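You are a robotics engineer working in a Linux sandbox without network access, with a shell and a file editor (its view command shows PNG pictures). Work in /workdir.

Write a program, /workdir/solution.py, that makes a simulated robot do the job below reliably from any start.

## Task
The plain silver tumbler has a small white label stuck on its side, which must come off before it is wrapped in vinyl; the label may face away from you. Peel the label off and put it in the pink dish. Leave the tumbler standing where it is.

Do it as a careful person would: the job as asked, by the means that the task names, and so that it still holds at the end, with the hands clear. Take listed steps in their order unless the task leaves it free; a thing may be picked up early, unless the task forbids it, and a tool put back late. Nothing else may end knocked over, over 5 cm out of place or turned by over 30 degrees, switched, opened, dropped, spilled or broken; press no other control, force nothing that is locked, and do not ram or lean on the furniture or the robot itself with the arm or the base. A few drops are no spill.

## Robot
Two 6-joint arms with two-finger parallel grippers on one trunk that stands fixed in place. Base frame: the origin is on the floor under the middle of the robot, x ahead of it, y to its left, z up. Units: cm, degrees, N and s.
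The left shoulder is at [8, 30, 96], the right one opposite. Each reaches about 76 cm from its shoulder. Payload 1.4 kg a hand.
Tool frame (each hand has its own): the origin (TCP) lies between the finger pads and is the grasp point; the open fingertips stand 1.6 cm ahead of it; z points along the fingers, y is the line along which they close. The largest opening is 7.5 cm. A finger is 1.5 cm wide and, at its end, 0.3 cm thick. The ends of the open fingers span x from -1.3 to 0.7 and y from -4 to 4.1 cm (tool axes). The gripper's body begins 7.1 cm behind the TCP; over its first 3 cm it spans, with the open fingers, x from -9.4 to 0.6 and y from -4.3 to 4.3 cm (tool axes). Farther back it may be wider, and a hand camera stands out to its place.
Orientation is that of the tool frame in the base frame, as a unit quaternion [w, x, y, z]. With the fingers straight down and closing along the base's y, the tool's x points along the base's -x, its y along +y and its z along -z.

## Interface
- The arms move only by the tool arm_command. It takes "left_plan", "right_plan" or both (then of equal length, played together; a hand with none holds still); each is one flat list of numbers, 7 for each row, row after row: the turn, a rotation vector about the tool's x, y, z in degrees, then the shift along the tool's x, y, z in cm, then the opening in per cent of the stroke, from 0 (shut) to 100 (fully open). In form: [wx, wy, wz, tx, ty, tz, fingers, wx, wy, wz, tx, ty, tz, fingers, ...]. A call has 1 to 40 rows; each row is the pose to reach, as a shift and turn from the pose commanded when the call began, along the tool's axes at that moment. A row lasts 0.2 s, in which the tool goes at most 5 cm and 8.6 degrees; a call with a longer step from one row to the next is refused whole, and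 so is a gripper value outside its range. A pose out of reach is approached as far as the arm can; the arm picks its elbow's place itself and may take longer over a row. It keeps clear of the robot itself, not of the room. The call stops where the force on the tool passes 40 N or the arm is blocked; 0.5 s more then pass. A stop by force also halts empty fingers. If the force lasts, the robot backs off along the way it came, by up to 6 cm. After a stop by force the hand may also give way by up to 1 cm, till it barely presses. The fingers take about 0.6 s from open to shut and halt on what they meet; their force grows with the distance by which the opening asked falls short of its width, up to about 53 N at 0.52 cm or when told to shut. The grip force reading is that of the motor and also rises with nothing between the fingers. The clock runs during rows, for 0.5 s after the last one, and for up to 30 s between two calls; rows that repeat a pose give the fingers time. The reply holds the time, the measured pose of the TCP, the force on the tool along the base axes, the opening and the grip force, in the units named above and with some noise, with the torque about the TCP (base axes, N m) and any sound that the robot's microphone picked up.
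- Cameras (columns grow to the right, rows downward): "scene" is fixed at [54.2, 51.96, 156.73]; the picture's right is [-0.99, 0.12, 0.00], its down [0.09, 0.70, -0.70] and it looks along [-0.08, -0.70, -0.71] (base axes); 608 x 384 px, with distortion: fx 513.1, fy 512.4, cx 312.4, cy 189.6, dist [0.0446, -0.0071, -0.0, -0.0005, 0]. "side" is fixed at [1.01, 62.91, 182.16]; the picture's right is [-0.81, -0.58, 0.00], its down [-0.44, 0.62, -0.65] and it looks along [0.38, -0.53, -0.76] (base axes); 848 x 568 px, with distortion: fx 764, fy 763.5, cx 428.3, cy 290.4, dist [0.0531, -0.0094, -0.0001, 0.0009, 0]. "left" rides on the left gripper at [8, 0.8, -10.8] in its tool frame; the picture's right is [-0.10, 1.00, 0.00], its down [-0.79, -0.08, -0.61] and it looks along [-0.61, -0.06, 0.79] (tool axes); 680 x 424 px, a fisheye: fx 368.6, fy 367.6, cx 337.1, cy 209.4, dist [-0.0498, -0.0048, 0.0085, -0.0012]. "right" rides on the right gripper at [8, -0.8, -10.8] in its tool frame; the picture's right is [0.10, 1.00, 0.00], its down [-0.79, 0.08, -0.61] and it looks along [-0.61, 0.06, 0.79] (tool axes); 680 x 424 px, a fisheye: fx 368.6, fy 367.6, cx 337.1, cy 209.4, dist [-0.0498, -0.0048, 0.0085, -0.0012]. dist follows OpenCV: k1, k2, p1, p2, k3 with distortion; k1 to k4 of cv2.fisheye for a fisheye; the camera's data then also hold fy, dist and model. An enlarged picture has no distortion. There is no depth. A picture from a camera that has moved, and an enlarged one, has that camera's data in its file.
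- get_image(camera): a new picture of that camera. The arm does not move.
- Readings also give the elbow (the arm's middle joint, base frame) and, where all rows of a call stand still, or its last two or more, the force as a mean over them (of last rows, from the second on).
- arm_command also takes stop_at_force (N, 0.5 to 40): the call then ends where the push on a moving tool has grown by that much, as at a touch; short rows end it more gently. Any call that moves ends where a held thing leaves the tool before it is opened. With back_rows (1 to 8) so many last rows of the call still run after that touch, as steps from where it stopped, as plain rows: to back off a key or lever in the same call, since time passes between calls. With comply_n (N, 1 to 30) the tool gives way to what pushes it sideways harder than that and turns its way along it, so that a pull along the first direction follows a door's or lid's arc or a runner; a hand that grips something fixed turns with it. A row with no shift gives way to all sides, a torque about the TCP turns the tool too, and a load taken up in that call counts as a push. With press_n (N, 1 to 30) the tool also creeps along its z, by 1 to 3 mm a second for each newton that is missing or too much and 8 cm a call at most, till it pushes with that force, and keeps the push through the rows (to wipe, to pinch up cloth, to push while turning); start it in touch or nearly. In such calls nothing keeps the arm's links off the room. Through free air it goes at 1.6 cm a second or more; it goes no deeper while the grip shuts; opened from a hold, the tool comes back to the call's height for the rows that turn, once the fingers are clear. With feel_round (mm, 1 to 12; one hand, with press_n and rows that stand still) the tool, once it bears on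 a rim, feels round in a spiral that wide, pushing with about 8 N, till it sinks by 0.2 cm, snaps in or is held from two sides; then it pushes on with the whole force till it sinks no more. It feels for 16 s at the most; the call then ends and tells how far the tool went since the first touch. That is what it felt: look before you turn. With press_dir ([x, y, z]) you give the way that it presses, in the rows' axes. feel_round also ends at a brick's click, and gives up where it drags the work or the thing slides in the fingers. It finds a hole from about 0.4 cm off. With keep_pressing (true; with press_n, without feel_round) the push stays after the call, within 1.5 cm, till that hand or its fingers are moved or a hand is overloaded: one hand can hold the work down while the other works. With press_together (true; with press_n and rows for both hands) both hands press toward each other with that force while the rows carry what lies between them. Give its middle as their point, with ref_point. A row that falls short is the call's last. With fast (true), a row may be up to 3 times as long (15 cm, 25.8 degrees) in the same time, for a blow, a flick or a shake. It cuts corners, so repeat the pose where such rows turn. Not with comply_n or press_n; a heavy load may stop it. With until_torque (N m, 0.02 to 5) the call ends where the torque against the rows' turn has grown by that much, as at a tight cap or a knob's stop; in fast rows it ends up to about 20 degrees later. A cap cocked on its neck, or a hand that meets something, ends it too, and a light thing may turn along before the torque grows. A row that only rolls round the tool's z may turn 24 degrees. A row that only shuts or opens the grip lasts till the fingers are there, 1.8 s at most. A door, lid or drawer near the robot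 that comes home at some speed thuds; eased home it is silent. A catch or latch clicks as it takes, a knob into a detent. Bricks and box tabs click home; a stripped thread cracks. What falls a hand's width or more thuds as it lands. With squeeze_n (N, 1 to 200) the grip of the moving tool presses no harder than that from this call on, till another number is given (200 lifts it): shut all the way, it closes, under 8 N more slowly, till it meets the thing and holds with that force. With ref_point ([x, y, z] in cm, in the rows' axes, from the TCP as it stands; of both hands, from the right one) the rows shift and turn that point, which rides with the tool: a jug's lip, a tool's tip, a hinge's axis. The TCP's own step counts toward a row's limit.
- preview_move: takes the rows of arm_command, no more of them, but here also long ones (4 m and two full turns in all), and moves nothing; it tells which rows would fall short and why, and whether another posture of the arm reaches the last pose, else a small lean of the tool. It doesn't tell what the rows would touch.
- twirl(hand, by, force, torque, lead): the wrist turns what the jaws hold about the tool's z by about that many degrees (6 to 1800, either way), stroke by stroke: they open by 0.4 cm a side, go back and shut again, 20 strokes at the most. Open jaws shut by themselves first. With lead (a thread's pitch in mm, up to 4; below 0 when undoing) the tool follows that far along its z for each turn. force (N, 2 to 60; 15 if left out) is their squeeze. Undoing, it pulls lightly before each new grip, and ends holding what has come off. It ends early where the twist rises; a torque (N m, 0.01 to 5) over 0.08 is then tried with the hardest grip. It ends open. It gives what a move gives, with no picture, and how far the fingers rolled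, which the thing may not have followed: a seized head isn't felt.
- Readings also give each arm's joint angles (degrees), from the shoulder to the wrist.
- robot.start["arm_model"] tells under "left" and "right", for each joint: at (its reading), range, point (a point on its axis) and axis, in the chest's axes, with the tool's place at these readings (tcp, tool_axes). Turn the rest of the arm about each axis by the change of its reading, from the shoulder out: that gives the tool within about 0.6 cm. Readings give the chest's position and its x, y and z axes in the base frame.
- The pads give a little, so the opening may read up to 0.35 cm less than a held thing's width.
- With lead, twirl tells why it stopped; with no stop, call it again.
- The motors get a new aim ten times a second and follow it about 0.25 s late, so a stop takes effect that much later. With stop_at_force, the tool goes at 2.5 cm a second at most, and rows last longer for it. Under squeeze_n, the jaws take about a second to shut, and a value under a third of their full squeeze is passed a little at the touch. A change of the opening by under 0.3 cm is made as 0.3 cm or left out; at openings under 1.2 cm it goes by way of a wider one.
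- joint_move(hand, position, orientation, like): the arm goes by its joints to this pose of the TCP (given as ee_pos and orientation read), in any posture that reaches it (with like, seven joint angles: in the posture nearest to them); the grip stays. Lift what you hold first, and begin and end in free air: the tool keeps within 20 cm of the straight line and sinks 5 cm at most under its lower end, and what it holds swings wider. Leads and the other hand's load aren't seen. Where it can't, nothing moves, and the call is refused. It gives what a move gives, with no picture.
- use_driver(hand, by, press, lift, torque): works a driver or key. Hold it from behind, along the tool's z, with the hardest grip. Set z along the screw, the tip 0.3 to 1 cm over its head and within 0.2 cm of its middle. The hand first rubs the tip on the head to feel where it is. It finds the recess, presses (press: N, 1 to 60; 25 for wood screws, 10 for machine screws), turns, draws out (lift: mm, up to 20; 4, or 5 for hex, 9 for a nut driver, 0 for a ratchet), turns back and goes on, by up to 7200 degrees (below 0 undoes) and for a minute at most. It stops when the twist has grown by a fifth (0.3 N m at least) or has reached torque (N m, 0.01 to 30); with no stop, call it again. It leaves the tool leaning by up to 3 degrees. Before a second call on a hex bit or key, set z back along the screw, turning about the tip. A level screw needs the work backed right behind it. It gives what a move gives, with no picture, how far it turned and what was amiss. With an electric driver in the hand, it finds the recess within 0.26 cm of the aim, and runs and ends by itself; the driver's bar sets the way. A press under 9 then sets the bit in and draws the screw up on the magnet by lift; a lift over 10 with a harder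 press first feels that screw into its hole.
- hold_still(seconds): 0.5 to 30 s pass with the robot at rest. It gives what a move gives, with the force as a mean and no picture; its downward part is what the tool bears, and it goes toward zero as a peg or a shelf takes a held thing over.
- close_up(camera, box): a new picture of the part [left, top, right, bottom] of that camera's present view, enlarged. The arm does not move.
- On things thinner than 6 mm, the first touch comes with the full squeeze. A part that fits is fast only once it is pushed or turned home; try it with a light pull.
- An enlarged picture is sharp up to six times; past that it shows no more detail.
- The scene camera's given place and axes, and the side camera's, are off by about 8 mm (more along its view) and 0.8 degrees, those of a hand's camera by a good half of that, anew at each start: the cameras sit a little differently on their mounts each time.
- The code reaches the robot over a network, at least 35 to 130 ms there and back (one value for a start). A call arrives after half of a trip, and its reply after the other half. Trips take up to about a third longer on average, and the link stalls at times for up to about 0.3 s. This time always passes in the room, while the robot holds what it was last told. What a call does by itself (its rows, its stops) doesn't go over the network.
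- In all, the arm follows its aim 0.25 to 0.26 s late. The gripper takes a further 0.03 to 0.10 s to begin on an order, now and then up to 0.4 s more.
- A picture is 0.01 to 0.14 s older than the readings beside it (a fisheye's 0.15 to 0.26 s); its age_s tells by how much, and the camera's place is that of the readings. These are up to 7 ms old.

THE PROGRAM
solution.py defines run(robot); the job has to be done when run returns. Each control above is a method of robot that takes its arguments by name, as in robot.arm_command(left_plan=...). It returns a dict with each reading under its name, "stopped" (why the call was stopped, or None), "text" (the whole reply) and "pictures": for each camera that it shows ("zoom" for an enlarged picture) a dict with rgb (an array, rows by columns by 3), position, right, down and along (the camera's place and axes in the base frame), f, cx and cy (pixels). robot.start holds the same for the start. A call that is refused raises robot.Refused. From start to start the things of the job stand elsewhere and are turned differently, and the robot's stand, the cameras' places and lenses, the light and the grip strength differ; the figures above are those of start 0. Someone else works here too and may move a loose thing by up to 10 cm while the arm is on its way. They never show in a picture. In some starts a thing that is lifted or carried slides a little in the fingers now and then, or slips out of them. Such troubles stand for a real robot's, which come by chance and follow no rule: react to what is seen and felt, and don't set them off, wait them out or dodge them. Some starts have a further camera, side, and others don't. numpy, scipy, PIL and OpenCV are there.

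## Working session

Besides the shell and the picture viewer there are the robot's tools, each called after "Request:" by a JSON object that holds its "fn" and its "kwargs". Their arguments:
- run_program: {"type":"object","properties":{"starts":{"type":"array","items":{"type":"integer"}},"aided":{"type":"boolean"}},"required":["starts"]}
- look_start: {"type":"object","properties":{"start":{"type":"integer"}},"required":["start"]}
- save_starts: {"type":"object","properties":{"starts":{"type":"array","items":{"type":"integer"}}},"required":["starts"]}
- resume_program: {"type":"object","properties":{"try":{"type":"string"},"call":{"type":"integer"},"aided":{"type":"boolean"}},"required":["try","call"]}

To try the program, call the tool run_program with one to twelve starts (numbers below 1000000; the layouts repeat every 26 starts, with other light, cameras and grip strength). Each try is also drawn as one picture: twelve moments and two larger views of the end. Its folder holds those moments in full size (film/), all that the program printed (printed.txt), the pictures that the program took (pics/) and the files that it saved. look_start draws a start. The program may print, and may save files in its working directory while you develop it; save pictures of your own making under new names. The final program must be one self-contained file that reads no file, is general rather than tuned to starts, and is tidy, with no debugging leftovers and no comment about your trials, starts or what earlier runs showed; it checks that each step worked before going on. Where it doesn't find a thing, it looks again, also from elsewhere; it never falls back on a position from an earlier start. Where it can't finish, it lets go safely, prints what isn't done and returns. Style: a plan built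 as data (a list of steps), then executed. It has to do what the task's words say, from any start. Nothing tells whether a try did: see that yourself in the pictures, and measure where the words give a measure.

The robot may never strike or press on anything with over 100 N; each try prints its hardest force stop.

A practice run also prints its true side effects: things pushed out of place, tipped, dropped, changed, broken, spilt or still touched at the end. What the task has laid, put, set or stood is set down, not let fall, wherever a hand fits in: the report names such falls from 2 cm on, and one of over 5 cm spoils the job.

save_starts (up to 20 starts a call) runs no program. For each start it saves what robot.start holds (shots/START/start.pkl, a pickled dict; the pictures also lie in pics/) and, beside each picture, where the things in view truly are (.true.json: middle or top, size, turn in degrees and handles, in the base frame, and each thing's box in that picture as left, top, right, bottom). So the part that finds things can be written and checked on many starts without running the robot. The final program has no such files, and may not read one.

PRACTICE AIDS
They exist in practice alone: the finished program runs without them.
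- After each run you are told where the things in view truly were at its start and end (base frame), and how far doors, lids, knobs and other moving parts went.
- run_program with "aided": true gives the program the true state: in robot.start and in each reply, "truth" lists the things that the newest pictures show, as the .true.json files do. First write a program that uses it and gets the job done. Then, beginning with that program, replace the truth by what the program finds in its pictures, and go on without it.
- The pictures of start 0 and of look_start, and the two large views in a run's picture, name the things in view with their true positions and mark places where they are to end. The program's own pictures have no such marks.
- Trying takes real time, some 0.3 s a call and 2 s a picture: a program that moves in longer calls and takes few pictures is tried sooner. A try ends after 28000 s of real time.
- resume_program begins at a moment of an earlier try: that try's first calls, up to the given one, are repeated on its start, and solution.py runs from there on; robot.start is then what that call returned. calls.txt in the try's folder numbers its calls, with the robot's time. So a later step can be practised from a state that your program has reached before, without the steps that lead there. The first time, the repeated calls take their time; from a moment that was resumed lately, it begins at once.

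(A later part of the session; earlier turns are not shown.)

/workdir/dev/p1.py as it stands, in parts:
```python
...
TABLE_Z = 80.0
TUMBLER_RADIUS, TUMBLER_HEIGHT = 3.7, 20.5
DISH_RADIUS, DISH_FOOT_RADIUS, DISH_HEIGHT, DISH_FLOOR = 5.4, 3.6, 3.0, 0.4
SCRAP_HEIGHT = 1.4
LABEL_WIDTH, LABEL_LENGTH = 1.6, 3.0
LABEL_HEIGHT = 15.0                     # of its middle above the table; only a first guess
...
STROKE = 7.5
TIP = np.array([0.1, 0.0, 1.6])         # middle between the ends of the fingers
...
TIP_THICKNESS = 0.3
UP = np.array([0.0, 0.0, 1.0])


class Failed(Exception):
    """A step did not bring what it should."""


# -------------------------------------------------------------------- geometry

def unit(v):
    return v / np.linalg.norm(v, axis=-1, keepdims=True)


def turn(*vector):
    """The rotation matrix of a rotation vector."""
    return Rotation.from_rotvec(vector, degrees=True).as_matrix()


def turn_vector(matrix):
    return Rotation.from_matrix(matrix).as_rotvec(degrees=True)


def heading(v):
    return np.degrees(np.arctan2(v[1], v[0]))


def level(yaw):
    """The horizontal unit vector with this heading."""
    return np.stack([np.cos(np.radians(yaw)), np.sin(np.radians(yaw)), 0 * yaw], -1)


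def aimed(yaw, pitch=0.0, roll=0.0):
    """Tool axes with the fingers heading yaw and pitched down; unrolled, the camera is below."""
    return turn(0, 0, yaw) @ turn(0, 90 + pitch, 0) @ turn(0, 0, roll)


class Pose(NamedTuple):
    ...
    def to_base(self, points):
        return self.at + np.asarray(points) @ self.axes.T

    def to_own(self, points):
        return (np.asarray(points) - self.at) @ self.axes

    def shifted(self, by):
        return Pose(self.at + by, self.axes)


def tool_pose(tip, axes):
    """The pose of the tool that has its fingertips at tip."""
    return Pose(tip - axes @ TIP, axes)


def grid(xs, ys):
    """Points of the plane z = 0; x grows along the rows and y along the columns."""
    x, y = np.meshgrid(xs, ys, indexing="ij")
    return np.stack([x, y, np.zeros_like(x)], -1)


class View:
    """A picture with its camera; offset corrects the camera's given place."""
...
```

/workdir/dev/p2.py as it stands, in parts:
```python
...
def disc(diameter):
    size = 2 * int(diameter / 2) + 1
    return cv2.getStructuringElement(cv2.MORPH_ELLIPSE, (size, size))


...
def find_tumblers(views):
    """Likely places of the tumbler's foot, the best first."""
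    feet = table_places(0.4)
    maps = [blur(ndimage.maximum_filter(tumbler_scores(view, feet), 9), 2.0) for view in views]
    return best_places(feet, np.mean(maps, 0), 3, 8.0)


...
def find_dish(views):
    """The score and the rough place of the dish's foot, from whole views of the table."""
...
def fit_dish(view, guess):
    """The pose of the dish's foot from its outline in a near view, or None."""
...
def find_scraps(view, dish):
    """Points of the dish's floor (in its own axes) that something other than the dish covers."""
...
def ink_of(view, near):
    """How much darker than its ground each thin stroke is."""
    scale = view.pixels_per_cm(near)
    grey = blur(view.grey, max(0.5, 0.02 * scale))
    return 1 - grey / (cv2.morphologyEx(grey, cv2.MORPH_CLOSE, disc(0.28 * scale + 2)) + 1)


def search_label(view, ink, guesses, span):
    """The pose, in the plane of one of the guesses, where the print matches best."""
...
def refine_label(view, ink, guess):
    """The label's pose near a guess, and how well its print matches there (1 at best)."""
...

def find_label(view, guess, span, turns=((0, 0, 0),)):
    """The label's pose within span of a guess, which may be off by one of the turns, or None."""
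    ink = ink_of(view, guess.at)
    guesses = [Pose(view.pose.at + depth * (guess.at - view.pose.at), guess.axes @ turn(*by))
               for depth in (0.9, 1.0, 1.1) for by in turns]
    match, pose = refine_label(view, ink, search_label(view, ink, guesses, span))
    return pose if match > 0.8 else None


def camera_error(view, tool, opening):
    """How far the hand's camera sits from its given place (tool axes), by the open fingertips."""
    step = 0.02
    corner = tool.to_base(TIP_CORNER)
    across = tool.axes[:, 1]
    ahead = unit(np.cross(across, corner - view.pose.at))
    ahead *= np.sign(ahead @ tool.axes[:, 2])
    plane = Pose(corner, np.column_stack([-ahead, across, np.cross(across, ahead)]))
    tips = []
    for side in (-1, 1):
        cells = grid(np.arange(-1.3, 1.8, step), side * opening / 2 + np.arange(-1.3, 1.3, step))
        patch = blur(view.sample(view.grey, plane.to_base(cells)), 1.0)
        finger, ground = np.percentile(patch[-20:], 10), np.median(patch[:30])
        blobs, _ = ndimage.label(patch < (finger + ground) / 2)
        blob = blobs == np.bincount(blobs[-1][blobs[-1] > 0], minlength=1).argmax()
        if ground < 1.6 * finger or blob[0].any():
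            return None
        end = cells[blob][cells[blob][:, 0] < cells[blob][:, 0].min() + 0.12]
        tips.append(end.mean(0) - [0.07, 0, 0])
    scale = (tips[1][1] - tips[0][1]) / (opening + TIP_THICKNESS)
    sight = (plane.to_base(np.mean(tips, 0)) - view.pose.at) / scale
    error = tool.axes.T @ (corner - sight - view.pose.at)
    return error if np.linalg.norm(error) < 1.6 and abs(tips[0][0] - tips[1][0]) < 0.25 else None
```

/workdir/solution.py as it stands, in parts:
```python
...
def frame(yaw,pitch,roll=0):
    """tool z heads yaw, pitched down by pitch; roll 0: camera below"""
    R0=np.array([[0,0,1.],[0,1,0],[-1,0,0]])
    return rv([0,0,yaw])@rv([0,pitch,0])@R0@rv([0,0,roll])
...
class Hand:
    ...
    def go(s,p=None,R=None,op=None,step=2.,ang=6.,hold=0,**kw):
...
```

View /workdir/pics/m.png

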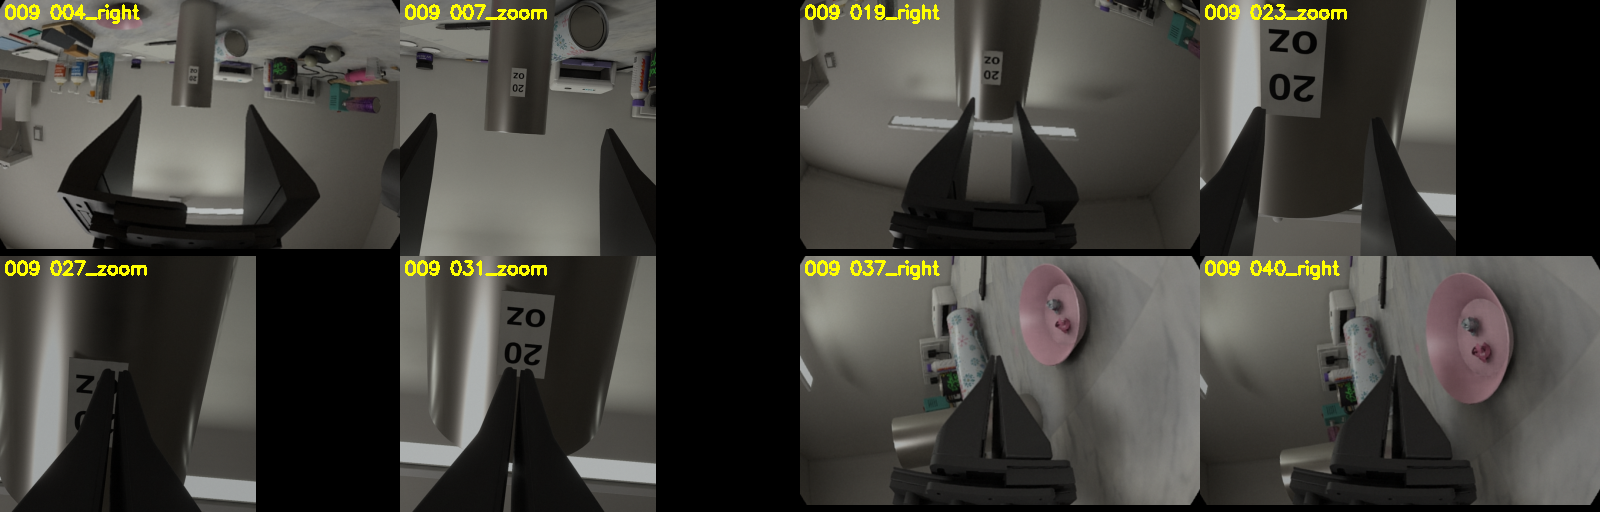

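```bash
cd /workdir && python3 - <<'E'
import pickle,numpy as np
s=pickle.load(open('shots/0/start.pkl','rb'))
print(s.keys())
for k,v in s['arm_model']['right'].items(): print(k,np.round(v,2).tolist() if not isinstance(v,str) else v)
print(s['arm_model'].keys())
print(s['text'][:1500])
E
cat runs/009_start8/printed.txt | head -40; cat dev/t9.py | head -50
```

```text
dict_keys(['stopped', 'text', 't', 'left_ee_pos', 'left_orientation', 'left_ft_force', 'left_torque', 'left_grip_width', 'left_grip_force', 'left_joint angles', 'left_elbow', 'right_ee_pos', 'right_orientation', 'right_ft_force', 'right_torque', 'right_grip_width', 'right_grip_force', 'right_joint angles', 'right_elbow', 'chest position', 'chest axes', 'pictures', 'arm_model'])
at [0.29, 26.82, 0.0, 93.26, 59.77, 90.35, -0.27]
range [[-148.0, 173.0], [-88.0, 118.0], [0.0, 0.0], [2.0, 175.0], [-88.0, 88.0], [2.0, 178.0], [-118.0, 118.0]]
point [[6.0, -30.0, -4.09], [8.0, -29.99, 0.0], [8.0, -29.99, 0.0], [19.91, -29.93, 23.56], [44.12, -29.81, 16.47], [48.09, -29.79, 9.08], [44.15, -29.83, 5.54]]
axis [[0.0, 0.0, 1.0], [-0.0, 1.0, 0.0], [0.0, 0.0, 0.0], [-0.0, 1.0, 0.0], [-0.0, 1.0, 0.0], [-1.0, -0.0, -0.0], [0.0, -0.01, -1.0]]
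pinch [67.5  5.  94.6] [67.32  5.16 95.74] 1.54 6.5 [([69.8, 5.0, 95.6], -90.0, 84), ([73.0, 5.0, 90.5], -180.0, 5)]
pulled [64.3  5.  95. ] [64.41  4.94 93.86] 1.54 6.4 [([66.9, 4.5, 93.5], -90.0, 87), ([72.1, 5.0, 90.2], -180.0, 0)]
STOP stopped in row 17 (right hand): the held thing left the tool; the commanded pose is now the measured one
exec(open('dev/p1.py').read())
import pickle
def hand_points(opening):
    back=np.arange(0,7.2,0.7)
    fingers=[(x,side*y,1.6-s) for s in back for side in(-1,1) for x in(0.6,-0.3-0.55*s,-0.3-1.15*s) for y in(opening/2+0.3+0.36*s,)]
    body=list(itertools.product((0.6,-4.4,-9.4),(-5,5),(-7.1,-10.1)))
    wrist=list(itertools.product((-1,-12.5),(-3.5,3.5),(-13,-20)))
    cam=[np.array([8.6,0,-11.6])+aimed(0,-37.6).T@np.array(c)*0+np.array(c) for c in [(2,0,0),(-2,0,0),(0,0,2),(0,0,-2),(0,2,0),(0,-2,0)]]
    return np.array(fingers+body+wrist+cam)
ims=[]
for i,cam,h in[(7,'scene','left'),(8,'scene','right'),(0,'scene','right'),(9,'scene','left'),(13,'side','right'),(5,'side','left')]:
    s=pickle.load(open(f'shots/{i}/start.pkl','rb'));v=View(s['pictures'][cam]);q=s[h+'_orientation']
    tool=Pose(np.array(s[h+'_ee_pos']),Rotation.from_quat(q,scalar_first=True).as_matrix());b=v.box(tool.to_base([-1,0,-9]),17);k=600/(b[2]-b[0])
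    im=cv2.resize(s['pictures'][cam]['rgb'][b[1]:b[3],b[0]:b[2],::-1],(600,600),interpolation=cv2.INTER_CUBIC);im=(255*(im/255)**.6).astype(np.uint8)
    for u in v.project(tool.to_base(hand_points(7.5))): cv2.circle(im,(int((u[0]-b[0]+.5)*k),int((u[1]-b[1]+.5)*k)),2,(0,255,0),-1)
    u=v.project(s['pictures'][h]['position']);cv2.circle(im,(int((u[0]-b[0]+.5)*k),int((u[1]-b[1]+.5)*k)),3,(0,0,255),-1)
    ims.append(im)
cv2.imwrite('pics/m.png',np.vstack([np.hstack(ims[:3]),np.hstack(ims[3:])]))Traceback (most recent call last):
  File "<stdin>", line 4, in <module>
    return _wrapfunc(a, 'round', decimals=decimals, out=out)
    return _wrapit(obj, method, *args, **kwds)
    result = getattr(arr, method)(*args, **kwds)
numpy._core._exceptions._UFuncOutputCastingError: Cannot cast ufunc 'multiply' output from dtype('float64') to dtype('bool') with casting rule 'same_kind'
```

```bash
cd /workdir && cat > dev/p3.py <<'E'

# -------------------------------------------------------------------- the arms

class Reach:
    """Which poses an arm gets to, worked out from its model."""

    def __init__(self, start, side):
        model = start["arm_model"][side]
        chest = Pose(np.array(start["chest position"]), np.array(start["chest axes"]).T)
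        tool = Pose(chest.to_base(model["tcp"]), chest.axes @ np.array(model["tool_axes"]).T)
        hub, shoulder, _, elbow, bend, swing, roll = chest.to_base(model["point"])
        axes = np.array(model["axis"]) @ chest.axes.T
        wrist = swing + axes[5] * ((roll - swing) @ axes[5])
        self.hub = hub * [1, 1, 0]
        self.shoulder = np.array([np.linalg.norm((shoulder - hub)[:2]), shoulder[2]])
        self.links = np.linalg.norm([elbow - shoulder, bend - elbow, wrist - bend], axis=1)
        self.wrist = tool.to_own(wrist)
        self.signs = np.round([axes[0][2], 1, 1, 1, -axes[5] @ tool.axes[:, 0], axes[6] @ tool.axes[:, 2]])
        zero = np.delete(model["at"], 2) - self._posture(tool)[0]
        self.ranges = np.delete(model["range"], 2, 0) - zero[:, None]

    def _posture(self, pose):
        upper, fore, hand = self.links
        wrist = pose.to_base(self.wrist) - self.hub
        yaw = heading(wrist)
        fingers = turn(0, 0, -yaw) @ pose.axes[:, 2]
        pitch, swing = np.arctan2(-fingers[2], fingers[0]), np.arcsin(fingers[1])
        unrolled = turn(0, 0, yaw) @ turn(0, np.degrees(pitch), 0) @ aimed(np.degrees(swing))
        roll = heading(unrolled.T @ pose.axes[:, 0])
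        span = [np.linalg.norm(wrist[:2]) - hand * np.cos(pitch), wrist[2] + hand * np.sin(pitch)] - self.shoulder
        length = np.linalg.norm(span)
        elbow = np.arccos(np.clip((length ** 2 - upper ** 2 - fore ** 2) / (2 * upper * fore), -1, 1))
        lift = np.arctan2(*span) - np.arctan2(fore * np.sin(elbow), upper + fore * np.cos(elbow))
        bends = np.degrees([lift, elbow, pitch + np.pi / 2 - lift - elbow, swing])
        return self.signs * np.r_[yaw, bends, roll], upper + fore - length

    def spare(self, pose):
        """How much reach is left at a pose; three degrees of a joint count as 1 cm."""
        angles, stretch = self._posture(pose)
        return min(stretch, np.min([angles - self.ranges[:, 0], self.ranges[:, 1] - angles]) / 3)


def between(start, goal, part):
    by = turn_vector(start.axes.T @ goal.axes)
    return Pose(start.at + part * (goal.at - start.at), start.axes @ turn(*part * by))


class Arm:
    """One arm: what it was told, what it reads and what its camera sees."""

    def __init__(self, robot, side):
        self.robot, self.side = robot, side
        self.reach = Reach(robot.start, side)
        self._read(robot.start)
        self.command = self.pose
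        self.rest = self.pose.shifted(REST_LIFT * UP)
        self.opening = self.width
        self.camera_error = None

    def _read(self, reply):
        w, x, y, z = reply[self.side + "_orientation"]
        self.pose = Pose(np.array(reply[self.side + "_ee_pos"]), Rotation.from_quat([x, y, z, w]).as_matrix())
        self.width = reply[self.side + "_grip_width"]

    def _play(self, poses, **options):
        for first in range(0, len(poses), ROWS_PER_CALL):
            batch = poses[first:first + ROWS_PER_CALL]
            rows = [[*turn_vector(self.command.axes.T @ pose.axes), *self.command.to_own(pose.at),
                     np.clip(100 * self.opening / STROKE, 0, 100)] for pose in batch]
            reply = self.robot.arm_command(**{self.side + "_plan": np.ravel(rows).tolist()}, **options)
            self._read(reply)
            self.command = self.pose if reply["stopped"] else batch[-1]
            if reply["stopped"]:
                raise Failed(reply["stopped"])

    def move(self, *goals, speed=FAST):
        """Go through the poses and come to rest."""
        poses = [self.command]
        for goal in goals:
            start = poses[-1]
            far = np.linalg.norm(goal.at - start.at) / speed
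            turned = np.linalg.norm(turn_vector(start.axes.T @ goal.axes)) / TURN_SPEED
            count = int(max(far, turned) / ROW_SECONDS) + 2
            poses += [between(start, goal, (1 - np.cos(np.pi * row / count)) / 2) for row in range(1, count + 1)]
        self._play(poses[1:] + poses[-1:] * 2)

    def steer(self, goal, speed=SLOW):
        """Move so that the readings end at the goal: the arm trails its command as it does now."""
        self.move(Pose(goal.at + self.command.at - self.pose.at,
                       self.command.axes @ self.pose.axes.T @ goal.axes), speed=speed)

    def grip(self, opening, **options):
        self.opening = opening
        self._play([self.command] * 6, **options)

    def look(self, point=None, radius=None):
        """A view of the hand's camera: all of it, or enlarged about a point."""
        offset = 0.0 if self.camera_error is None else self.pose.axes @ self.camera_error
        if point is None:
            return View(self.robot.get_image(camera=self.side)["pictures"][self.side], offset)
        start = self.robot.start
        w, x, y, z = start[self.side + "_orientation"]
        home = Pose(np.array(start[self.side + "_ee_pos"]), Rotation.from_quat([x, y, z, w]).as_matrix())
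        box = View(start["pictures"][self.side]).box(home.to_base(self.pose.to_own(point - offset)), radius)
        return View(self.robot.close_up(camera=self.side, box=box)["pictures"]["zoom"], offset)


def hand_points(opening):
    """Points on the fingers, the gripper's body and its camera, in the tool's axes."""
    fingers = [(x, side * (opening / 2 + TIP_THICKNESS + 0.36 * back), TIP[2] - back)
               for back in np.arange(0, 7.2, 0.5) for side in (-1, 1)
               for x in np.linspace(0.6, -0.3 - 1.15 * back, 2 + int(back))]
    body = itertools.product(np.linspace(0.6, -9.4, 9), np.linspace(-5, 5, 9), (-7.1, -10.1))
    camera = itertools.product((4.0, 7.0, 8.6, 10.2), (-2.0, 0.0, 2.0), (-10.0, -13.2))
    return np.array([*fingers, *body, *camera])


def arm_points(reach, pose, opening):
    """Points on the hand, the wrist and the forearm, in the base frame."""
    wrist = pose.to_base(reach.wrist)
    outward = unit((wrist - reach.hub) * [1, 1, 0])
    aside = np.cross(UP, outward)
    above = unit(np.cross(pose.axes[:, 2], aside))
    block = [wrist + 4 * a * aside + b * above + 4 * c * pose.axes[:, 2]
             for a in (-1, 1) for b in (-4, 2, 8) for c in (-1, 1)]
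    forearm = [wrist + 5 * a * aside - b * outward for a in (-1, 1) for b in range(0, 25, 4)]
    return np.concatenate([pose.to_base(hand_points(opening)), block, forearm])


def gap_to_cylinder(points, foot, radius, height):
    """How near the points come to an upright cylinder."""
    beside = np.linalg.norm(points[:, :2] - foot[:2], axis=1) - radius
    over = points[:, 2] - foot[2] - height
    return np.min(np.minimum(np.maximum(beside, over), 0) + np.hypot(np.maximum(beside, 0), np.maximum(over, 0)))


class Relief:
    """The heights of the dish, what lies in it and the table around it, in the dish's axes."""

    CELL, SPAN = 0.2, 30.0

    def __init__(self, scraps):
        radius = np.linalg.norm(grid(*[np.arange(-self.SPAN, self.SPAN, self.CELL)] * 2), axis=-1)
        heights = np.interp(radius, [DISH_FOOT_RADIUS, DISH_RADIUS, DISH_RADIUS + 0.3, DISH_RADIUS + 0.4, 16],
                            [DISH_FLOOR, DISH_HEIGHT, DISH_HEIGHT, 1.0, 3.0])
        heights[self._cells(np.reshape(scraps, (-1, 3)))] = DISH_FLOOR + SCRAP_HEIGHT
        self.heights = cv2.dilate(heights, disc(5))

    def _cells(self, points):
        cells = np.clip((points[..., :2] + self.SPAN) / self.CELL + 0.5, 0, 2 * self.SPAN / self.CELL - 1).astype(int)
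        return cells[..., 0], cells[..., 1]

    def lowest(self, axes, spots):
        """How low the fingertips can bring the label over each spot, coming along the fingers."""
        label = itertools.product(np.linspace(-1.8, 2.0, 7), (-0.8, 0.0, 0.8), np.arange(-0.9, 1.7, 0.5))
        points = np.array([*hand_points(RELEASE_OPENING), *label]) - TIP
        margins = 0.3 + 0.07 * np.linalg.norm(points, axis=1)
        points = points @ axes.T
        return np.max(self.heights[self._cells(spots[:, None] + points)] + margins - points[:, 2], axis=1)
E
cat > dev/p4.py <<'E'

# --------------------------------------------------------------------- the job

def label_on(foot, yaw):
    """The pose of a label on the tumbler's wall, for a hand that comes heading yaw."""
    return Pose(foot + LABEL_HEIGHT * UP - TUMBLER_RADIUS * level(yaw), aimed(yaw))


class Job:
    """What is known of the things, and the steps that the plan is made of."""

    def __init__(self, robot):
        self.robot = robot
        self.arms = [Arm(robot, side) for side in ("right", "left")]
        self.arm = self.arms[0]
        self.cameras = [name for name in ("scene", "side") if name in robot.start["pictures"]]
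        self.tumbler = self.dish = self.label = self.release = self.relief = None
        self.tilt = 0.0

    # -- seeing and getting about

    def fixed_views(self):
        return [View(self.robot.get_image(camera=name)["pictures"][name]) for name in self.cameras]

    def room(self, arm, pose):
        """How near the arm comes to the tumbler, the dish or the table at a pose."""
        points = arm_points(arm.reach, pose, arm.opening)
        return min(gap_to_cylinder(points, self.tumbler, TUMBLER_RADIUS, TUMBLER_HEIGHT),
                   gap_to_cylinder(points, self.dish.at, DISH_RADIUS, DISH_HEIGHT),
                   points[:, 2].min() - TABLE_Z)

    def travel(self, goal, speed=FAST):
        """Go to a pose, straight or by way of poses nearer to the robot, clear of the things."""
        arm = self.arm
        wanted = min(5.0, self.room(arm, arm.command), self.room(arm, goal)) - 0.5
        for back, lift in DETOURS:
            ways = [pose.shifted(back * unit((arm.reach.hub - pose.at) * [1, 1, 0]) + lift * UP)
                    for pose in (arm.command, goal) if back or lift]
            stops = [arm.command, *ways, goal]
            passed = [between(a, b, part) for a, b in zip(stops, stops[1:]) for part in np.linspace(0.1, 1, 10)]
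            if all(self.room(arm, pose) > wanted and arm.reach.spare(pose) > -1 for pose in passed):
                return arm.move(*stops[1:], speed=speed)
        raise Failed("no clear way for the arm")

    def see_label(self, span):
        """Measure the label afresh, near where it was."""
        label = find_label(self.arm.look(self.label.at, span + 1.5), [self.label], span)
        if label is None:
            raise Failed("the label is not where it was")
        self.label = label
        self.tumbler = label.to_base([LABEL_HEIGHT, 0, TUMBLER_RADIUS])

    def see_dish(self, view):
        dish = fit_dish(view, self.dish)
        if dish is None:
            raise Failed("the dish is not where it was")
        self.dish = dish

    # -- choosing poses

    def best_tilt(self, arm, label):
        """The least upward tilt of the fingers that reaches the label well, and the reach to spare."""
        options = []
        for tilt in PINCH_TILTS:
            pose = tool_pose(label.to_base([0, 0, PINCH_PRESS]), label.axes @ turn(0, tilt, 0))
            points = arm_points(arm.reach, pose, PINCH_OPENING)
            low = min(gap_to_cylinder(points, self.dish.at, DISH_RADIUS, DISH_HEIGHT),
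                      LABEL_HEIGHT - label.to_own(points)[:, 0].max())
            if low > 1.5 or not options:
                options.append((tilt, arm.reach.spare(pose)))
        return max(options, key=lambda option: min(option[1], 1.2))

    def best_release(self, arm, scraps):
        """The pose that lets the label go nearest to the dish's floor, or None."""
        relief = Relief(scraps)
        spots = grid(*[np.linspace(-2.1, 2.1, 7)] * 2).reshape(-1, 3)
        spots = spots[np.linalg.norm(spots, axis=1) < 2.3]
        outward = heading(self.dish.at - arm.reach.hub)
        options = []
        for yaw, pitch, roll in itertools.product((0, -20, 20), range(25, 76, 5), (0, -90, 90)):
            axes = aimed(outward + yaw, pitch, roll)
            heights = relief.lowest(axes, spots)
            costs = heights + 0.1 * np.linalg.norm(spots, axis=1) + 0.01 * abs(yaw) + 0.003 * abs(roll) - 0.005 * pitch
            options += [(cost, spot + height * UP, axes) for cost, spot, height in zip(costs, spots, heights)]
        for _, tip, axes in sorted(options, key=lambda option: option[0]):
            if tip[2] > DISH_FLOOR + GREATEST_FALL:
                break
            pose = tool_pose(self.dish.to_base(tip), self.dish.axes @ axes)
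            if arm.reach.spare(pose) > 1.0 and gap_to_cylinder(
                    arm_points(arm.reach, pose, RELEASE_OPENING), self.tumbler, TUMBLER_RADIUS, TUMBLER_HEIGHT) > 3:
                return Pose(tip, pose.axes), relief
        return None

    def choose_arm(self):
        def merit(arm):
            over_dish = tool_pose(self.dish.to_base(2 * UP), aimed(heading(self.dish.at - arm.reach.hub), 30, 90))
            at_label = tool_pose(self.label.at, self.label.axes)
            return min(2.5 * (arm.reach.spare(at_label) + 1.5), arm.reach.spare(over_dish))
        return max(self.arms, key=merit)

    def pinch_pose(self, depth):
        return tool_pose(self.label.to_base([0, 0, depth]), self.label.axes @ turn(0, self.tilt, 0))

    def release_pose(self, back):
        """The tool's pose so far back along the fingers from where it lets go."""
        spot, axes = self.release
        height = self.relief.lowest(self.dish.axes.T @ axes, spot[None] * [1, 1, 0])[0]
        return tool_pose(self.dish.to_base([*spot[:2], height]) - back * axes[:, 2], axes)

    def check_grip(self):
        if abs(self.arm.width - LABEL_WIDTH) > 0.35:
            raise Failed(f"the fingers hold no label (opening {self.arm.width} cm)")

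    # -- the steps

    def survey(self):
        views = self.fixed_views()
        (_, self.tumbler), *_ = find_tumblers(views)
        score, foot = find_dish(views)
        if score < 0.25:
            raise Failed("no pink dish in sight")
        self.dish = Pose(foot, np.eye(3))
        self.label = label_on(self.tumbler, 0.0)
        self.arm = self.choose_arm()

    def look_for_label(self):
        arm = self.arm
        arm.move(arm.rest)
        self.travel(Pose(self.label.to_base([-5, 0, -22]), self.label.axes @ turn(0, 35, 0)))
        arm.camera_error = camera_error(arm.look(arm.pose.to_base(TIP), 5.5), arm.pose, arm.width)
        if arm.camera_error is None:
            raise Failed("the fingertips can't be made out")
        guesses = [label_on(self.tumbler, yaw) for yaw in (0.0, -25.0, 25.0, -50.0, 50.0)]
        self.label = find_label(arm.look(self.label.at, 10), guesses, 8)
        if self.label is None:
            raise Failed("no label in sight")
        self.see_label(2)

    def close_in(self):
        arm = self.arm
        arm.opening = PINCH_OPENING
        self.tilt, _ = self.best_tilt(arm, self.label)
        arm.move(self.pinch_pose(-10))
        self.see_label(3)
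        self.tilt, _ = self.best_tilt(arm, self.label)
        arm.steer(self.pinch_pose(-5), speed=5)
        self.see_label(1.5)
        for depth in (-2.5, -0.9):
            arm.steer(tool_pose(self.pinch_pose(depth).to_base(TIP), arm.pose.axes))
            self.see_label(1)
        arm.steer(tool_pose(self.pinch_pose(PINCH_PRESS).to_base(TIP), arm.pose.axes), speed=1.5)
        self.see_label(1)
        off = arm.pose.to_own(self.label.at) - TIP
        if abs(off[0]) > 0.7 or abs(off[1]) > 0.45 or off[2] > -0.05:
            raise Failed(f"the fingertips are {off.round(1)} cm off the label")

    def pinch(self):
        self.arm.grip(0.0, squeeze_n=PINCH_FORCE)
        self.check_grip()

    def peel(self):
        arm = self.arm
        away = -self.label.axes[:, 2]
        arm.move(arm.command.shifted(3 * away), speed=1.2)
        arm.move(arm.command.shifted(6 * away), speed=SLOW)
        self.check_grip()

    def carry(self):
        arm = self.arm
        score, foot = find_dish(self.fixed_views())
        if score > 0.35:
            self.dish = Pose(foot, np.eye(3))
        for back in (16, 11):
            choice = self.best_release(arm, [] if back == 16 else scraps)
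            if choice is None:
                raise Failed("the dish is out of reach")
            self.release, self.relief = choice
            self.travel(self.release_pose(back), speed=CARRY)
            view = arm.look()
            if back == 16:
                self.dish = Pose(find_dish([view])[1], np.eye(3))
            self.see_dish(view)
            scraps = find_scraps(view, self.dish)
        self.relief = Relief(scraps)
        self.check_grip()

    def set_down(self):
        arm = self.arm
        for back in (5, 2):
            arm.steer(self.release_pose(back))
            self.see_dish(arm.look())
        arm.steer(self.release_pose(0), speed=1.5)
        self.check_grip()
        arm.grip(RELEASE_OPENING)

    def withdraw(self):
        arm = self.arm
        arm.move(self.release_pose(11), speed=5)
        arm.look()
        self.travel(arm.rest)


class Step(NamedTuple):
    name: str
    action: Callable
    tries: int = 1
    back_to: str = ""


PLAN = [
    Step("find the tumbler and the dish", Job.survey),
    Step("find the label", Job.look_for_label),
    Step("set the fingertips beside the label", Job.close_in),
    Step("pinch the label", Job.pinch),
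    Step("peel it off", Job.peel),
    Step("carry it to the dish", Job.carry),
    Step("set it down", Job.set_down),
    Step("clear the hand", Job.withdraw),
]


def run(robot):
    job = Job(robot)
    for step in PLAN:
        print(step.name)
        try:
            step.action(job)
        except (Failed, robot.Refused) as trouble:
            print("failed:", trouble)
            return
E
python3 - <<'E'
import re
p=open('/workdir/dev/p1.py').read()
p=p.replace('''UP = np.array([0.0, 0.0, 1.0])

''','''UP = np.array([0.0, 0.0, 1.0])

# ------------------------------------------------------------------ the motions

ROWS_PER_CALL, ROW_SECONDS = 40, 0.2
FAST, CARRY, SLOW, TURN_SPEED = 13.0, 8.0, 3.0, 25.0    # mean speeds, per second
REST_LIFT = 12.0                        # of a resting hand above where it starts
DETOURS = ((0, 0), (0, 4), (6, 0), (6, 6), (12, 4), (18, 8))    # toward the robot, up
PINCH_OPENING, PINCH_FORCE = 3.0, 3.0
PINCH_PRESS = 0.55                      # how far the fingertips go beyond the label's face
PINCH_TILTS = (4, 0, -4, -8, -11, -14)  # tilting the fingers up gains reach
RELEASE_OPENING = 2.4
GREATEST_FALL = 4.0

''',1)
open('/workdir/dev/p1.py','w').write(p)
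p=open('/workdir/dev/p2.py').read()
old=p[p.index('def find_label('):p.index('def camera_error')]
new='''def find_label(view, guesses, span):
    """The label's pose within span of one of the guesses, or None."""
    ink = ink_of(view, guesses[0].at)
    guesses = [Pose(view.pose.at + depth * (guess.at - view.pose.at), guess.axes)
               for depth in (0.85, 1.0, 1.15) for guess in guesses]
    match, pose = refine_label(view, ink, search_label(view, ink, guesses, span))
    return pose if match > 0.8 else None


'''
open('/workdir/dev/p2.py','w').write(p.replace(old,new))
E
cat > dev/dbg.py <<'E'

# ======== dev only
np.set_printoptions(precision=2, suppress=True, linewidth=200)
_run = run
class _Spy:
    def __init__(s, robot):
        s._r = robot; s.start = robot.start; s.Refused = robot.Refused; s.n = 0
    def __getattr__(s, name):
        f = getattr(s._r, name)
        def g(**kw):
            r = f(**kw); s.n += 1
            if name == 'arm_command':
                side = 'left' if 'left_plan' in kw else 'right'
                print(f"  #{s.n} t={r['t']} {side} {r[side+'_ee_pos']} w={r[side+'_grip_width']} {r['stopped'] or ''}")
            elif r.get('truth'):
                print(f"  #{s.n} {name}", [(t['name'][:5], t['centre'], t.get('yaw'), t.get('tilt')) for t in r['truth'] if t['name'] in ('size label', 'blank tumbler', 'scrap dish')])
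            return r
        return g
_see = Job.see_label
def _see2(s, span):
    _see(s, span); a = s.arm
    print('     label-tip', a.pose.to_own(s.label.at) - TIP, 'rot', turn_vector(a.pose.axes.T @ s.label.axes), 'at', s.label.at, 'spare %.1f' % a.reach.spare(a.command), 'tilt', s.tilt)
Job.see_label = _see2
_sd = Job.see_dish
def _sd2(s, view):
    _sd(s, view); a = s.arm
    print('     dish', s.dish.at, 'tilt', turn_vector(s.dish.axes), 'tip in dish', s.dish.to_own(a.pose.to_base(TIP)), 'plan', s.release[0], 'z', s.release[1][:, 2], 'x', s.release[1][:, 0], 'spare %.1f' % a.reach.spare(a.command))
Job.see_dish = _sd2
def run(robot):
    _run(_Spy(robot))
E
cat > dev/mk.sh <<'E'
#!/bin/sh
cd /workdir; cat dev/p1.py dev/p2.py dev/p3.py dev/p4.py > dev/full.py
cat dev/full.py "$@" > solution.py; python3 -m py_compile solution.py && wc -l solution.py
E
chmod +x dev/mk.sh; dev/mk.sh dev/dbg.py
cat > dev/t10.py <<'E'
exec(open('dev/full.py').read())
import pickle,json,time
np.set_printoptions(precision=2,suppress=True,linewidth=200)
class R: pass
for i in range(26):
    r=R();r.start=pickle.load(open(f'shots/{i}/start.pkl','rb'))
    T={}
    for cam in('scene','side'):
        for t in json.load(open(f'shots/{i}/pics/000_{cam}.true.json'))['things']: T.setdefault(t['name'],{})[tuple(t['centre'])]=t
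    j=Job(r);j.tumbler=np.r_[list(T['blank tumbler'])[0][:2],80.];j.dish=Pose(np.r_[list(T['scrap dish'])[0][:2],80.],np.eye(3));j.label=label_on(j.tumbler,0.)
    j.arm=a=j.choose_arm()
    c=grid(*[np.arange(-.8,.9,.2)]*2).reshape(-1,3);c=c[np.linalg.norm(c,axis=1)<.85]
    scraps=np.concatenate([c+np.array(w)-j.dish.at for w in T['vinyl wad']])
    t0=time.time();ch=j.best_release(a,scraps);dt=time.time()-t0
    tip,ax=ch[0];j.release,j.relief=ch
    pts=arm_points(a.reach,j.release_pose(0),2.4)
    near=[]
    for n,d in T.items():
        for t in d.values():
            if n in('scrap dish','vinyl wad','size label','blank tumbler') or 'size' not in t: continue
            o=np.abs(Pose(np.array(t['centre']),turn(0,0,t['yaw'])).to_own(pts))-np.array(t['size'])/2
            near.append((round(np.linalg.norm(np.maximum(o,0),axis=1).min(),1),n))
    print(i,a.side,np.array(j.best_tilt(a,j.label)),'rel',tip,'pitch %.0f'%np.degrees(np.arcsin(-ax[2,2])),'yaw %.0f'%(heading(ax[:,2])-heading(j.dish.at-a.reach.hub)),'y.up %.1f'%ax[2,1],'%.1fs'%dt,float(min(near)[0]),min(near)[1])
E
python3 dev/t10.py
```

```text
850 solution.py
0 right [4.   4.11] rel [-1.4   1.4   2.04] pitch 65 yaw 0 y.up 0.0 0.1s 20.9 tumbler cradle
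1 right [4.   3.71] rel [-1.4  -0.7   2.11] pitch 60 yaw 20 y.up 0.0 0.1s 19.0 vinyl squeegee
2 right [4.  3.7] rel [-1.4 -0.7  4. ] pitch 40 yaw -0 y.up -0.8 0.2s 19.8 vinyl squeegee
3 right [4.   6.59] rel [0.   2.1  2.04] pitch 65 yaw 0 y.up 0.0 0.1s 54.2 resin ball
4 right [-4.    1.24] rel [ 0.   -2.1   3.99] pitch 35 yaw 0 y.up -0.8 0.2s 15.8 vinyl squeegee
5 right [4.  6.6] rel [-1.4   0.    1.98] pitch 55 yaw 0 y.up 0.0 0.1s 41.1 resin ballTraceback (most recent call last):
  File "/workdir/dev/t10.py", line 23, in <module>
    print(i,a.side,np.array(j.best_tilt(a,j.label)),'rel',tip,'pitch %.0f'%np.degrees(np.arcsin(-ax[2,2])),'yaw %.0f'%(heading(ax[:,2])-heading(j.dish.at-a.reach.hub)),'y.up %.1f'%ax[2,1],'%.1fs'%dt,float(min(near)[0]),min(near)[1])
                                                                                                                                                                                                             ~~~^^^^^^
ValueError: min() iterable argument is empty
```

```bash
cd /workdir && sed -i 's/    near=\[\]/    near=[(99,"")]/' dev/t10.py && cat >> dev/t10.py <<'E'
    if tip[2]>2.6:
        label = itertools.product(np.linspace(-1.8, 2.0, 7), (-0.8, 0.0, 0.8), np.arange(-0.9, 1.7, 0.5))
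        P = np.array([*hand_points(RELEASE_OPENING), *label]) - TIP
        Q=P@ax.T;need=j.relief.heights[j.relief._cells(tip+Q)]+.3+.07*np.linalg.norm(P,axis=1)-Q[:,2]
        for k in np.argsort(-need)[:3]: print('     ',P[k],need[k].round(2),(tip+Q[k]))
E
python3 dev/t10.py
```

```text
0 right [4.   4.11] rel [-1.4   1.4   2.04] pitch 65 yaw 0 y.up 0.0 0.1s 20.9 tumbler cradle
1 right [4.   3.71] rel [-1.4  -0.7   2.11] pitch 60 yaw 20 y.up 0.0 0.1s 19.0 vinyl squeegee
2 right [4.  3.7] rel [-1.4 -0.7  4. ] pitch 40 yaw -0 y.up -0.8 0.2s 19.8 vinyl squeegee
      [-2.7   2.22 -2.  ] 4.0 [-4.91  1.24  3.58]
      [-3.27  2.4  -2.5 ] 3.87 [-5.53  1.68  3.77]
      [-2.02  2.4  -2.5 ] 3.81 [-5.23  0.46  3.77]
3 right [4.   6.59] rel [0.   2.1  2.04] pitch 65 yaw 0 y.up 0.0 0.1s 54.2 resin ball
4 right [-4.    1.24] rel [ 0.   -2.1   3.99] pitch 35 yaw 0 y.up -0.8 0.2s 15.8 vinyl squeegee
      [-4.42  2.76 -3.5 ] 3.99 [-5.48  0.96  3.74]
      [ 0.5   2.58 -3.  ] 3.97 [-3.66 -3.65  3.6 ]
      [-3.19  2.76 -3.5 ] 3.94 [-5.15 -0.23  3.74]
5 right [4.  6.6] rel [-1.4   0.    1.98] pitch 55 yaw 0 y.up 0.0 0.1s 41.1 resin ball
6 left [4.   6.85] rel [-1.4   0.7   2.58] pitch 50 yaw 0 y.up 0.0 0.1s 99.0 
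7 left [ 4.   11.44] rel [0.7  1.4  2.53] pitch 50 yaw 0 y.up 0.0 0.1s 33.9 vinyl squeegee
8 right [4.   3.71] rel [-1.4   1.4   3.39] pitch 45 yaw -0 y.up 0.7 0.2s 18.2 vinyl squeegee
      [-3.85 -2.58 -3.  ] 3.39 [-4.58 -3.1   3.69]
      [ 0.5 -2.4 -2.5] 3.38 [-4.9   1.26  3.46]
      [-2.76 -2.58 -3.  ] 3.34 [-4.78 -2.03  3.69]
9 right [4.  3.7] rel [ 1.4  -0.7   3.07] pitch 45 yaw 0 y.up -0.7 0.2s 18.4 vinyl squeegee
      [-0.97  1.68 -0.5 ] 3.07 [-0.31 -0.08  2.24]
      [-5.    2.94 -4.  ] 3.04 [-4.46  3.14  3.82]
      [-1.55  1.86 -1.  ] 2.89 [-0.91  0.38  2.47]
10 right [4.  3.7] rel [-1.4   1.4   2.04] pitch 65 yaw 0 y.up 0.0 0.1s 38.6 vinyl squeegeeTraceback (most recent call last):
  File "/workdir/dev/t10.py", line 10, in <module>
    j=Job(r);j.tumbler=np.r_[list(T['blank tumbler'])[0][:2],80.];j.dish=Pose(np.r_[list(T['scrap dish'])[0][:2],80.],np.eye(3));j.label=label_on(j.tumbler,0.)
                                  ~^^^^^^^^^^^^^^^^^
KeyError: 'blank tumbler'
```

```bash
cd /workdir && python3 - <<'E'
p=open('dev/p4.py').read()
p=p.replace("range(25, 76, 5), (0, -90, 90))","range(25, 76, 4), range(-90, 91, 15))")
p=p.replace("if arm.reach.spare(pose) > 1.0 and","if arm.reach.spare(pose) > 0.7 and")
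open('dev/p4.py','w').write(p)
p=open('dev/p3.py').read()
p=p.replace("""[DISH_FOOT_RADIUS, DISH_RADIUS, DISH_RADIUS + 0.3, DISH_RADIUS + 0.4, 16],
                            [DISH_FLOOR, DISH_HEIGHT, DISH_HEIGHT, 1.0, 3.0])""","""[DISH_FOOT_RADIUS, DISH_RADIUS, DISH_RADIUS + 0.1, DISH_RADIUS + 0.2],
                            [DISH_FLOOR, DISH_HEIGHT, DISH_HEIGHT, 0.8])""")
p=p.replace("margins = 0.3 + 0.07 *","margins = 0.2 + 0.06 *")
open('dev/p3.py','w').write(p)
p=open('dev/p1.py').read()
p=p.replace("RELEASE_OPENING = 2.4","RELEASE_OPENING = 2.2")
open('dev/p1.py','w').write(p)
p=open('dev/t10.py').read()
p=p.replace("    j=Job(r);","    if 'blank tumbler' not in T or 'scrap dish' not in T or 'vinyl wad' not in T: print(i,list(T));continue\n    j=Job(r);").replace("tip[2]>2.6","tip[2]>3").replace("'y.up %.1f'%ax[2,1]","'roll %.0f'%np.degrees(np.arctan2(ax[2,1],-ax[2,0]))")
open('dev/t10.py','w').write(p)
E
dev/mk.sh dev/dbg.py; python3 dev/t10.py
```

```text
850 solution.py
0 right [4.   4.11] rel [-1.4   1.4   1.66] pitch 65 yaw 0 roll -30 0.4s 23.4 tumbler cradle
1 right [4.   3.71] rel [ 0.   -2.1   1.84] pitch 57 yaw 0 roll 15 0.4s 16.3 vinyl squeegee
2 right [4.  3.7] rel [-0.7  -1.4   3.43] pitch 33 yaw 0 roll -45 1.3s 19.3 vinyl squeegee
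      [ 0.5   2.66 -3.5 ] 3.58 [-5.09 -0.88  3.47]
      [ 0.5   2.84 -4.  ] 3.45 [-5.6  -0.87  3.63]
      [ 0.5   2.48 -3.  ] 3.22 [-4.59 -0.89  3.3 ]
3 right [4.   6.59] rel [0.  2.1 1.9] pitch 61 yaw 0 roll 0 0.4s 54.5 resin ball
4 right [-4.    1.24] rel [-1.4  -0.7   3.57] pitch 33 yaw -0 roll -45 1.4s 18.1 vinyl squeegee
      [ 0.5   2.48 -3.  ] 3.71 [-5.31 -0.34  3.44]
      [ 0.5   2.66 -3.5 ] 3.58 [-5.81 -0.35  3.6 ]
      [ 0.5  2.3 -2.5] 3.57 [-4.8  -0.33  3.27]
5 right [4.  6.6] rel [-1.4   0.7   1.74] pitch 61 yaw -0 roll -15 0.4s 38.9 resin ball
6 left [4.   6.85] rel [ 0.   -2.1   2.31] pitch 49 yaw 0 roll -15 0.4s 99.0 
7 left [ 4.   11.44] rel [-1.4   0.7   2.21] pitch 53 yaw 0 roll 15 0.4s 33.9 vinyl squeegee
8 right [4.   3.71] rel [-0.7   0.    2.99] pitch 37 yaw 0 roll 30 0.8s 19.5 vinyl squeegee
9 right [4.  3.7] rel [0.7  2.1  2.42] pitch 41 yaw 0 roll 60 0.5s 19.3 vinyl squeegee
10 right [4.  3.7] rel [-1.4   1.4   1.66] pitch 65 yaw 0 roll -30 0.4s 38.7 vinyl squeegee
11 ['size label', 'scrap dish', 'vinyl wad']
12 right [-8.    0.56] rel [ 0.   -2.1   1.82] pitch 69 yaw 0 roll 15 0.4s 99.0 
13 ['size label', 'scrap dish', 'vinyl wad']
14 right [-8.    0.57] rel [-1.4  -1.4   4.05] pitch 33 yaw 0 roll -90 1.4s 99.0 
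      [-3.27  2.3  -2.5 ] 4.2 [-5.43  0.99  3.48]
      [-2.02  2.3  -2.5 ] 4.14 [-5.13 -0.23  3.48]
      [ 0.5  2.3 -2.5] 4.11 [-4.54 -2.68  3.48]
15 right [-4.    1.24] rel [0.   2.1  1.97] pitch 49 yaw -20 roll 0 0.4s 31.0 vinyl squeegee
16 right [4.   3.69] rel [-1.4   0.    1.87] pitch 57 yaw 0 roll -15 0.4s 32.2 vinyl squeegee
17 right [4.   7.53] rel [-1.4   1.4   1.82] pitch 73 yaw -0 roll -30 0.4s 21.2 tumbler cradle
18 right [4.   3.72] rel [ 0.7  -2.1   2.24] pitch 41 yaw 0 roll 0 0.4s 25.0 vinyl squeegee
19 left [ 4.  11.4] rel [-2.1  -0.7   1.76] pitch 73 yaw -0 roll 45 0.4s 38.0 vinyl squeegee
20 right [4.  7.5] rel [-0.7   2.1   2.19] pitch 49 yaw 0 roll -15 0.4s 13.3 tumbler cradle
21 right [4.  3.7] rel [-1.4   0.    2.05] pitch 65 yaw 0 roll 0 0.4s 23.3 vinyl squeegee
22 right [4.   6.61] rel [0.   2.1  2.05] pitch 61 yaw 0 roll 0 0.4s 44.4 resin ball
23 right [-8.    0.55] rel [-1.4   0.    2.37] pitch 53 yaw 0 roll -30 0.4s 99.0 
24 right [4.   4.11] rel [-1.4  -0.7   2.05] pitch 57 yaw 0 roll 0 0.4s 17.6 tumbler cradle
25 right [4.   7.51] rel [ 0.   -2.1   1.82] pitch 69 yaw 0 roll 15 0.4s 17.9 tumbler cradle
```

```bash
cd /workdir && cat > /tmp/a.py <<'E'
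exec(open('dev/full.py').read())
import pickle
np.set_printoptions(precision=2,suppress=True,linewidth=200)
s=pickle.load(open('shots/12/start.pkl','rb'));r=Reach(s,'right');lab=label_on(np.array([77,5,80.]),0.)
for yaw in (0,5):
  for t in (4,0,-4,-8,-11,-14,-18):
    pose=tool_pose(lab.to_base([0,0,.55]),turn(0,0,yaw)@lab.axes@turn(0,t,0));print(yaw,t,r._posture(pose),r.spare(pose),15-lab.to_own(arm_points(r,pose,3))[:,0].max())
print(r.ranges)
E
python3 /tmp/a.py
```

```text
0 4 (array([35.  , 84.03,  0.  , 10.85, 34.9 ,  2.8 ]), np.float64(-0.29962968672474943)) -0.29962968672474943 5.733778187807632
0 0 (array([35.19, 81.39,  9.63, -1.01, 35.19, -0.  ]), np.float64(0.18201264756739732)) 0.18201264756739732 4.899999999999993
0 -4 (array([ 35.34,  80.65,  15.48, -11.03,  35.24,  -2.83]), np.float64(0.4699191985143969)) 0.4699191985143969 3.892207280962726
0 -8 (array([ 35.44,  82.12,  16.89, -18.79,  35.04,  -5.66]), np.float64(0.5591485491595307)) 0.5591485491595307 2.938530611501182
0 -11 (array([ 35.48,  84.22,  15.9 , -23.54,  34.73,  -7.74]), np.float64(0.4958547147422294)) 0.4958547147422294 2.2615923156057285
0 -14 (array([ 35.49,  87.31,  12.83, -27.17,  34.29,  -9.79]), np.float64(0.3233023152029233)) 0.3233023152029233 1.6195691097373572
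0 -18 (array([ 35.46,  95.65,   0.  , -27.4 ,  33.49, -12.41]), np.float64(-0.07000962174978298)) -0.07000962174978298 0.8208776686697252
5 4 (array([33.75, 75.98, 16.39,  2.2 , 28.67,  2.19]), np.float64(0.5267823300278636)) 0.5267823300278636 5.733778187807632
5 0 (array([33.91, 74.86, 22.87, -7.72, 28.91, -0.  ]), np.float64(1.0239887724812107)) 1.0239887724812107 4.899999999999993
5 -4 (array([ 34.04,  75.4 ,  26.09, -16.06,  28.96,  -2.22]), np.float64(1.3313255646607587)) 1.3313255646607587 3.892207280962726
5 -8 (array([ 34.12,  77.01,  27.17, -23.32,  28.81,  -4.43]), np.float64(1.4435968888778135)) 1.4435968888778135 2.938530611501168
5 -11 (array([ 34.16,  78.83,  26.75, -28.13,  28.57,  -6.08]), np.float64(1.399179689409614)) 1.399179689409614 2.2615923156057267
5 -14 (array([ 34.17,  81.17,  25.23, -32.34,  28.22,  -7.69]), np.float64(1.2458797413551324)) 1.2458797413551324 1.6195691097373572
5 -18 (array([ 34.14,  85.24,  21.16, -36.8 ,  27.59,  -9.78]), np.float64(0.8768845355127368)) 0.8768845355127368 0.820877668669711
[[-148.    173.  ]
 [ -88.    118.  ]
 [ -11.77  161.23]
 [ -74.24  101.76]
 [ -88.     88.  ]
 [-118.    118.  ]]
```

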